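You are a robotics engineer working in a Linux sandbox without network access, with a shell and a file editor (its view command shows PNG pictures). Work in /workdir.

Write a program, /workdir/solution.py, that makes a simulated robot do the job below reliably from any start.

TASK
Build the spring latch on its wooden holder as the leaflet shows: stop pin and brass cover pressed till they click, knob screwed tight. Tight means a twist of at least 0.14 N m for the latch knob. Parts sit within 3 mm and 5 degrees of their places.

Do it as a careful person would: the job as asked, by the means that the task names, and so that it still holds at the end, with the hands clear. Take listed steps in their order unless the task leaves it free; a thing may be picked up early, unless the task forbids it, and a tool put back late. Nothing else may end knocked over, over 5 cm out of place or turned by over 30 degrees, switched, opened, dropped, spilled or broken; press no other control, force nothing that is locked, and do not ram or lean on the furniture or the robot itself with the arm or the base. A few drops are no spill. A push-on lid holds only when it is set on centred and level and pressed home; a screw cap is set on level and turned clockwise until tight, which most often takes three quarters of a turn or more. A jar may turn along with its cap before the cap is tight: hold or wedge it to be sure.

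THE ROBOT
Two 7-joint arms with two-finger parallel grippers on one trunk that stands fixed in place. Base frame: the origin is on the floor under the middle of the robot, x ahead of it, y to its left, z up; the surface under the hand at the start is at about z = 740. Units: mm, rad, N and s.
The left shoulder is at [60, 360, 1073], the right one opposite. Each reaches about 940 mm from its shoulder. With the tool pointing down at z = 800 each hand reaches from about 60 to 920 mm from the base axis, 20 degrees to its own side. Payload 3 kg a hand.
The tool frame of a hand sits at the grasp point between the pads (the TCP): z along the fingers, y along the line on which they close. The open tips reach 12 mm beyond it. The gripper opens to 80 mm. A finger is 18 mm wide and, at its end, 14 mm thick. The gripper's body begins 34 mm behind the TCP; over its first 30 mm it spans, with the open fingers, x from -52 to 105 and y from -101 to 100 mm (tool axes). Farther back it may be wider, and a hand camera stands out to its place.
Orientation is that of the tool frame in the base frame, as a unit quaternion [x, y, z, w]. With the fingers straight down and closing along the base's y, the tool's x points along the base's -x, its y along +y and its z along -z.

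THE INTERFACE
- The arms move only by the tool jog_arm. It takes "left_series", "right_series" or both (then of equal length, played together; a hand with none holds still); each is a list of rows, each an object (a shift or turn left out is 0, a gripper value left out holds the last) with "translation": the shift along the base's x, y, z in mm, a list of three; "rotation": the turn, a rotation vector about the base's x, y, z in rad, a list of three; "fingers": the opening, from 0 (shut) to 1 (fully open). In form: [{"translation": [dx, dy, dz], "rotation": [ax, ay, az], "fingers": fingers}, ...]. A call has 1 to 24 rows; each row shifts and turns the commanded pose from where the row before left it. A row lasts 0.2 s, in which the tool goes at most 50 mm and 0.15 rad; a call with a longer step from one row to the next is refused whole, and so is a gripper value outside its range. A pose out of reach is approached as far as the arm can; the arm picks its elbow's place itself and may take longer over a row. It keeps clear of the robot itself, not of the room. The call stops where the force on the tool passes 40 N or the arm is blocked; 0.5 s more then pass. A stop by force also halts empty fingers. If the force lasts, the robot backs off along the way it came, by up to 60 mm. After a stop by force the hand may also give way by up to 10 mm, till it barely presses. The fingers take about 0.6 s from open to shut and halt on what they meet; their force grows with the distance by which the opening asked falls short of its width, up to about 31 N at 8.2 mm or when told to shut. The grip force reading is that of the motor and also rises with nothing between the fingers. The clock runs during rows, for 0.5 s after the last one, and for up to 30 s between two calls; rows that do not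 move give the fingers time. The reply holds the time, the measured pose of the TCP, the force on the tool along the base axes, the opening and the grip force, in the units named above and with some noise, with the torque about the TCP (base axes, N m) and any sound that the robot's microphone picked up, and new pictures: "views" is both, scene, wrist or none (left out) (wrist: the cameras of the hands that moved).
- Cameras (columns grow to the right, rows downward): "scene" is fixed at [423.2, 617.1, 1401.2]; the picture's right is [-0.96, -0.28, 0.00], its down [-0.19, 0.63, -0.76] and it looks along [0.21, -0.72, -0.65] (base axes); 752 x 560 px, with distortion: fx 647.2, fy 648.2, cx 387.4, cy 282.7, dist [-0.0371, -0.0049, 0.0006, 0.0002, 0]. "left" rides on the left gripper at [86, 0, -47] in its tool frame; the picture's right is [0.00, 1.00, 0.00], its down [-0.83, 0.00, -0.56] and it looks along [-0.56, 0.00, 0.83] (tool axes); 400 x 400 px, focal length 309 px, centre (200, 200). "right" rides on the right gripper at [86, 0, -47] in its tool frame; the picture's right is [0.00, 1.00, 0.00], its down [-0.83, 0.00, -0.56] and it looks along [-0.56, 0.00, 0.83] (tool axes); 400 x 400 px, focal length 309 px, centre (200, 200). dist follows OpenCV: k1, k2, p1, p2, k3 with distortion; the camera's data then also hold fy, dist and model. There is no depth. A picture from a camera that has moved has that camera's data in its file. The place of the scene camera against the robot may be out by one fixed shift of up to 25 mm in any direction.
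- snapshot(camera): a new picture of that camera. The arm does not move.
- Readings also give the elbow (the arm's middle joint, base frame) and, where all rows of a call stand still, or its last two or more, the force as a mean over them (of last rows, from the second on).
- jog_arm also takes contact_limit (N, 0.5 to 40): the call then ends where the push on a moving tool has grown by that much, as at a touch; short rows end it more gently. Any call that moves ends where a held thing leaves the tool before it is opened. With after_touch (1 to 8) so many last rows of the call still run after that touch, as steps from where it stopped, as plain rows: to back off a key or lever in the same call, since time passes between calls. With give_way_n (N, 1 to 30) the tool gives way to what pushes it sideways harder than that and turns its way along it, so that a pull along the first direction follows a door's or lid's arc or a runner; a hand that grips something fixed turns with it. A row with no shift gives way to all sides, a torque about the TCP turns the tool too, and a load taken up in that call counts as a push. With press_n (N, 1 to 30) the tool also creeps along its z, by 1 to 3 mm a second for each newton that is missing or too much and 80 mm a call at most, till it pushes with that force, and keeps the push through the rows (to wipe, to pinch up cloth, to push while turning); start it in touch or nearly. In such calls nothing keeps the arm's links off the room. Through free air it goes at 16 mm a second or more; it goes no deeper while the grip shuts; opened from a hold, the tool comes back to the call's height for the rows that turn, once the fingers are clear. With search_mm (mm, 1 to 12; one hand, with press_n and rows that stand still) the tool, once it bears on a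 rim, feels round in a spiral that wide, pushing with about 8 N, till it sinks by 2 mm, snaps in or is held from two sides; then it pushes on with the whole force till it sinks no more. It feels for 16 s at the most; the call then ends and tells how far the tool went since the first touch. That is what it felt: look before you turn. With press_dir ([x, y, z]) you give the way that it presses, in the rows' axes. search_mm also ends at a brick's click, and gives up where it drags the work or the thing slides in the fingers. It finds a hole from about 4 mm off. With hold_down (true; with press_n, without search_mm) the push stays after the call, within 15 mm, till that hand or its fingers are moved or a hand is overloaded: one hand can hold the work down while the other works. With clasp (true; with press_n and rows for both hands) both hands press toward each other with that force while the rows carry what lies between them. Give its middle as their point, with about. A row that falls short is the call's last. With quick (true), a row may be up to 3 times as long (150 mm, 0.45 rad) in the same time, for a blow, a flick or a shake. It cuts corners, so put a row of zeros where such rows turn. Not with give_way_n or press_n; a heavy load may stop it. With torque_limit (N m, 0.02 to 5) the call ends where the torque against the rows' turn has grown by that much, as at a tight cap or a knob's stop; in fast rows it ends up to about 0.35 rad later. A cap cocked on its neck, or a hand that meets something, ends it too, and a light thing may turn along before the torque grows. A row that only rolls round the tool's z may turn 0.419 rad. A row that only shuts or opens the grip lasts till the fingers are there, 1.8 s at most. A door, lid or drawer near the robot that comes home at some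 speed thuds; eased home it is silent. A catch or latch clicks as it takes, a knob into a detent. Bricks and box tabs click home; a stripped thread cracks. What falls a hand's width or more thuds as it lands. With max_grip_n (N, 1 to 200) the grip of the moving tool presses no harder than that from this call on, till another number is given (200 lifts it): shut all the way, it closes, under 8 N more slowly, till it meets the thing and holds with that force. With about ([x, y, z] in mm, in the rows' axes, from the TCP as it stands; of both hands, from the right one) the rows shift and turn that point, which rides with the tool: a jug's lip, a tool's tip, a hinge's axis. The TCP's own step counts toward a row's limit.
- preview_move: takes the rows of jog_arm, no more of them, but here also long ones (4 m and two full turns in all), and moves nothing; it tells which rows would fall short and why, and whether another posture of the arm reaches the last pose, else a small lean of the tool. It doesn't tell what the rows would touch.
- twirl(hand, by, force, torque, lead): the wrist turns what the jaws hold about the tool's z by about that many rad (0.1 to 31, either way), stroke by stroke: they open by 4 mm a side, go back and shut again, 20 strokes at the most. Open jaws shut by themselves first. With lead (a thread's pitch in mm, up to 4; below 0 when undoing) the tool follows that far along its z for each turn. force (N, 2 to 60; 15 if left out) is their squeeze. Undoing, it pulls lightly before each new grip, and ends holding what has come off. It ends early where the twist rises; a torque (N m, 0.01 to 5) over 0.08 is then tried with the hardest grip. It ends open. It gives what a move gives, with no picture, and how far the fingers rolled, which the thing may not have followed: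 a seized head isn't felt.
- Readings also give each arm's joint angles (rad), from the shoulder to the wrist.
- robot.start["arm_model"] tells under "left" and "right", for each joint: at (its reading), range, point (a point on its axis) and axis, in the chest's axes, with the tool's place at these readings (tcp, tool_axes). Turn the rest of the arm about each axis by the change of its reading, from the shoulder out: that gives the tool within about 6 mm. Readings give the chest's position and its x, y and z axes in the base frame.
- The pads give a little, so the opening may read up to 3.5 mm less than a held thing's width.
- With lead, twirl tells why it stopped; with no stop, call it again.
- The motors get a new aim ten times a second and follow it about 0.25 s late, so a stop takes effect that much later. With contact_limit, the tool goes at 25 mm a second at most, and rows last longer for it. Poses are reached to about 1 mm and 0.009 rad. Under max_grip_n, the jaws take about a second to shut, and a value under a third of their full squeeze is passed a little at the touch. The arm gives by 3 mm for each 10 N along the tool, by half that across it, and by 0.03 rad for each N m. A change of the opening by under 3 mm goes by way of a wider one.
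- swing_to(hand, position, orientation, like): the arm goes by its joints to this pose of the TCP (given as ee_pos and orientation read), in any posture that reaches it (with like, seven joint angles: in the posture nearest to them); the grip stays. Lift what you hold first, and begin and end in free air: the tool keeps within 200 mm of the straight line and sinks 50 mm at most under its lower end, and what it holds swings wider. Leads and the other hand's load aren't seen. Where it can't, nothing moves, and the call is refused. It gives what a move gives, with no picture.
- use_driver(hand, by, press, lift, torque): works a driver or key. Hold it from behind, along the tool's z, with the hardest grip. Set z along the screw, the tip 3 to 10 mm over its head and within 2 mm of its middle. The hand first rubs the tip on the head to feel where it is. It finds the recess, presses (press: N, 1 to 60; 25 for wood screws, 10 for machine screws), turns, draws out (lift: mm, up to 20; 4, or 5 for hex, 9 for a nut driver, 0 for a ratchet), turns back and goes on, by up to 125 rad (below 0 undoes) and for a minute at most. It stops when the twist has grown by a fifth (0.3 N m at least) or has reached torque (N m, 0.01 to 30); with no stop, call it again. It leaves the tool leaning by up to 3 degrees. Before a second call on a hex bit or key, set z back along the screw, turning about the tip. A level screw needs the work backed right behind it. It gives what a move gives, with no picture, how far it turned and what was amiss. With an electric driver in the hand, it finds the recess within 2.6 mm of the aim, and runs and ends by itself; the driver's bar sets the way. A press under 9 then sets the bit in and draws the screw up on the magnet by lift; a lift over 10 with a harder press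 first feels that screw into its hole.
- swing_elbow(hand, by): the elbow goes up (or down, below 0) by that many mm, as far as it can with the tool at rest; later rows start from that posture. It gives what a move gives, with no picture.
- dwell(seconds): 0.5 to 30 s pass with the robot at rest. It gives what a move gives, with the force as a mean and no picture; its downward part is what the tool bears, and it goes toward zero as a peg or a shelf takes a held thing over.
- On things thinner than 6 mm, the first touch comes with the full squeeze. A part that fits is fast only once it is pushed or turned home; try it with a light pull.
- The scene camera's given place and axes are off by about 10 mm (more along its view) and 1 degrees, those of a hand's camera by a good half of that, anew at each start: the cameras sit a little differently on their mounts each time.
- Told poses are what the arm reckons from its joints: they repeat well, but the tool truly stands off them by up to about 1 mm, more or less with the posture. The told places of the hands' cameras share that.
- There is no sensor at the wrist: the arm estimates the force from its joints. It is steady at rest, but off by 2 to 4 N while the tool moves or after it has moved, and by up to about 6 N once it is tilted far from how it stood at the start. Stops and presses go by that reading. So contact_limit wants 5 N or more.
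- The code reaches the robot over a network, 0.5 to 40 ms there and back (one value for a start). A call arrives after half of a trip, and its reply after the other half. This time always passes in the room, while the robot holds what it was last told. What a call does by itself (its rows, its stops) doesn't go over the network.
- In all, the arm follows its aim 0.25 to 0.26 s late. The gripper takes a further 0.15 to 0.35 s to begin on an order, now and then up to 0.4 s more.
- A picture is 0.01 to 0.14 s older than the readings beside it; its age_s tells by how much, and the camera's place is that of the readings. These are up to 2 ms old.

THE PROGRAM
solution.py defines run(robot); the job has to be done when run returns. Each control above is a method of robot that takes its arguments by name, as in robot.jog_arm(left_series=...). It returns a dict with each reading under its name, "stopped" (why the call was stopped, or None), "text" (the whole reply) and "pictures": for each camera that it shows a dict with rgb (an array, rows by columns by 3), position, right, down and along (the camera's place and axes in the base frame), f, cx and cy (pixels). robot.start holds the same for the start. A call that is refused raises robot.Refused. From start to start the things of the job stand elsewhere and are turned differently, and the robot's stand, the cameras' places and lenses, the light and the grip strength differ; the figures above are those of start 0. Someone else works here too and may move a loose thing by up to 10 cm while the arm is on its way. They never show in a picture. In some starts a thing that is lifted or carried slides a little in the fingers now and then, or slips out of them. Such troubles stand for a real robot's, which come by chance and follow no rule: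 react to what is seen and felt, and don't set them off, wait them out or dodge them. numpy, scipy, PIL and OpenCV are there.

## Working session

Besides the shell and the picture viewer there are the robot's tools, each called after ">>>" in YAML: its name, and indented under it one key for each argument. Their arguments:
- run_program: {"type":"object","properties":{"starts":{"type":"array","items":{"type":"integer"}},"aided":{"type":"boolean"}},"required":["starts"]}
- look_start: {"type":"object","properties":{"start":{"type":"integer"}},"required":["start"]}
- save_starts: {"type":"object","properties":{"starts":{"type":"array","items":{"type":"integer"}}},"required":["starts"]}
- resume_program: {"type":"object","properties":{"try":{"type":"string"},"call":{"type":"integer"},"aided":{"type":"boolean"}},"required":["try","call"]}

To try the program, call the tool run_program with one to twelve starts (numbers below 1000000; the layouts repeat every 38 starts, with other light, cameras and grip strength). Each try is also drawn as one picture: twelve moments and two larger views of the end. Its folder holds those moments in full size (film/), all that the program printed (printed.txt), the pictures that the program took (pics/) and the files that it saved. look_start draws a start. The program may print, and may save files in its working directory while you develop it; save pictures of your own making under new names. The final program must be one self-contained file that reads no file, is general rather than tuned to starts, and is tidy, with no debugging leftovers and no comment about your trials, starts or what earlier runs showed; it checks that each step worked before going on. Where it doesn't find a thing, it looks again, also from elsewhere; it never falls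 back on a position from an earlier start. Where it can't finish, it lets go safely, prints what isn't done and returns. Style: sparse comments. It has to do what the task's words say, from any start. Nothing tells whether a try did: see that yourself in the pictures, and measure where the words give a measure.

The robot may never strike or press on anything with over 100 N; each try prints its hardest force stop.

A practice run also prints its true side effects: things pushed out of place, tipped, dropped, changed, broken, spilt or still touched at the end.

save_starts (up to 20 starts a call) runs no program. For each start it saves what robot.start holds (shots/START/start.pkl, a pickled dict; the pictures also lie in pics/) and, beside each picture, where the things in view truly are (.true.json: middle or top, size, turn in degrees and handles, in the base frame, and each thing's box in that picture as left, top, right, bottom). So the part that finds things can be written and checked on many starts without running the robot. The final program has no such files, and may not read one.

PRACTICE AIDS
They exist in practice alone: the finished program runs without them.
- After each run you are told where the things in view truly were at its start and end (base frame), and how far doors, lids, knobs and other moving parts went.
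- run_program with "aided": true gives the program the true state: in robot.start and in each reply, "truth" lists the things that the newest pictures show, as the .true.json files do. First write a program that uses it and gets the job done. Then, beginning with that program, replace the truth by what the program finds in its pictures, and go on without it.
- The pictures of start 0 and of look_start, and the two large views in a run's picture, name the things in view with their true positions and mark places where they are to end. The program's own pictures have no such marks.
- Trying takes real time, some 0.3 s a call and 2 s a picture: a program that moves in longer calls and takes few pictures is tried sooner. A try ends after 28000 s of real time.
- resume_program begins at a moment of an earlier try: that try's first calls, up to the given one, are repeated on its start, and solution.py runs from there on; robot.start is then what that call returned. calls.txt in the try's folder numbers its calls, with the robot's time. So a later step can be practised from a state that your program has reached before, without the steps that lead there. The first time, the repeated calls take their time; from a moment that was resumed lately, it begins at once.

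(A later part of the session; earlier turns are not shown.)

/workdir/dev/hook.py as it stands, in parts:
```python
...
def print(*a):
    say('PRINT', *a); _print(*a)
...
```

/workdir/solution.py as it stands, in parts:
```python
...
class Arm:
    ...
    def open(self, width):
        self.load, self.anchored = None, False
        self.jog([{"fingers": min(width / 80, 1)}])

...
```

View /workdir/dev/v.png

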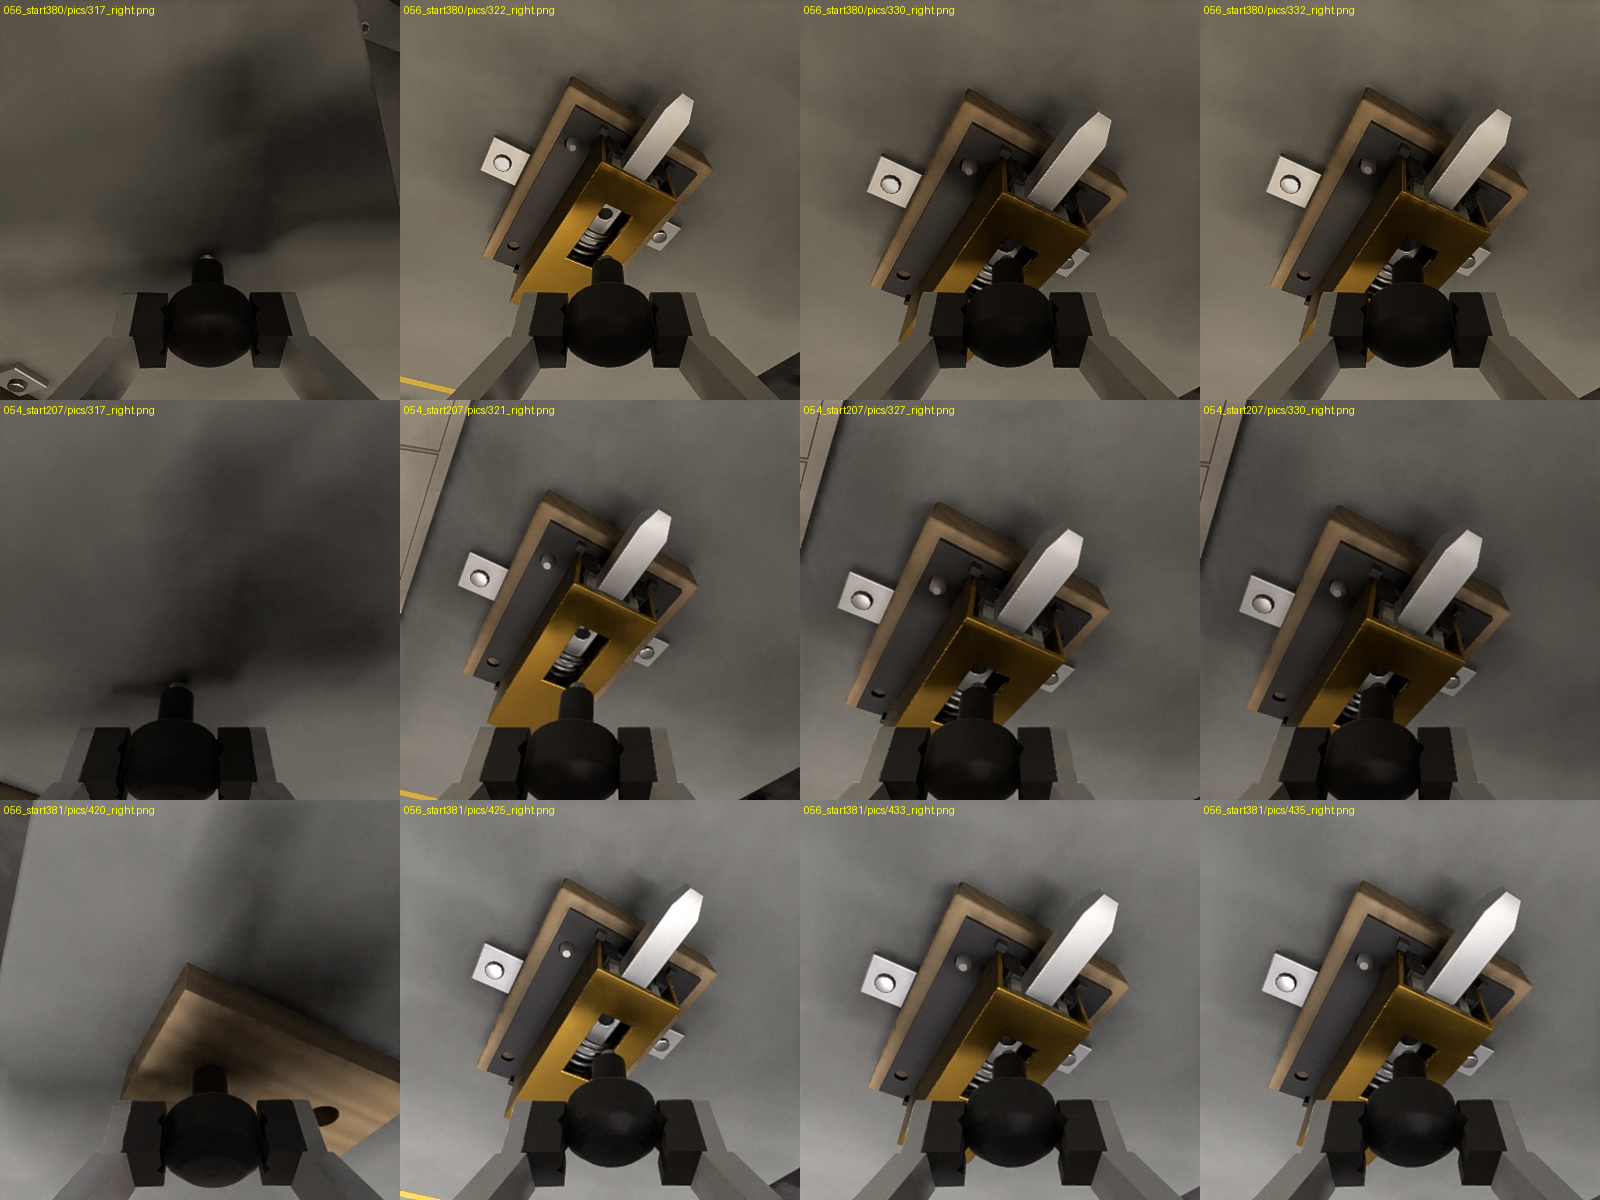

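```bash
cd /workdir && cmp solution.py dev/final_056.py && echo identical && python3 -c "import ast;ast.parse(open('solution.py').read());print('parses')" && wc -l solution.py && (grep -nE "open\(|truth|pickle|imwrite|imread|np\.load|np\.save" solution.py || echo "no file access or truth use")
```

```text
identical
parses
1952 solution.py
943:            self.open(self.grip_width + 6)
1001:    def open(self, width):
1306:                    arm.open(80)
1419:        arm.open(plan.opening)
1453:            arm.open(plan.opening)
1484:                    arm.open(plan.opening)
1566:        arm.open(arm.grip_width + 6)
1637:            right.open(60)
1642:                right.open(60)
1645:            left.open(40)
1795:            arm.open(arm.grip_width + 6)
1812:        arm.open(plans[0].opening)
1833:        right.open(24)
1868:        arm.open(42)
1887:                arm.open(42)
1931:                        arm.open(24)
```

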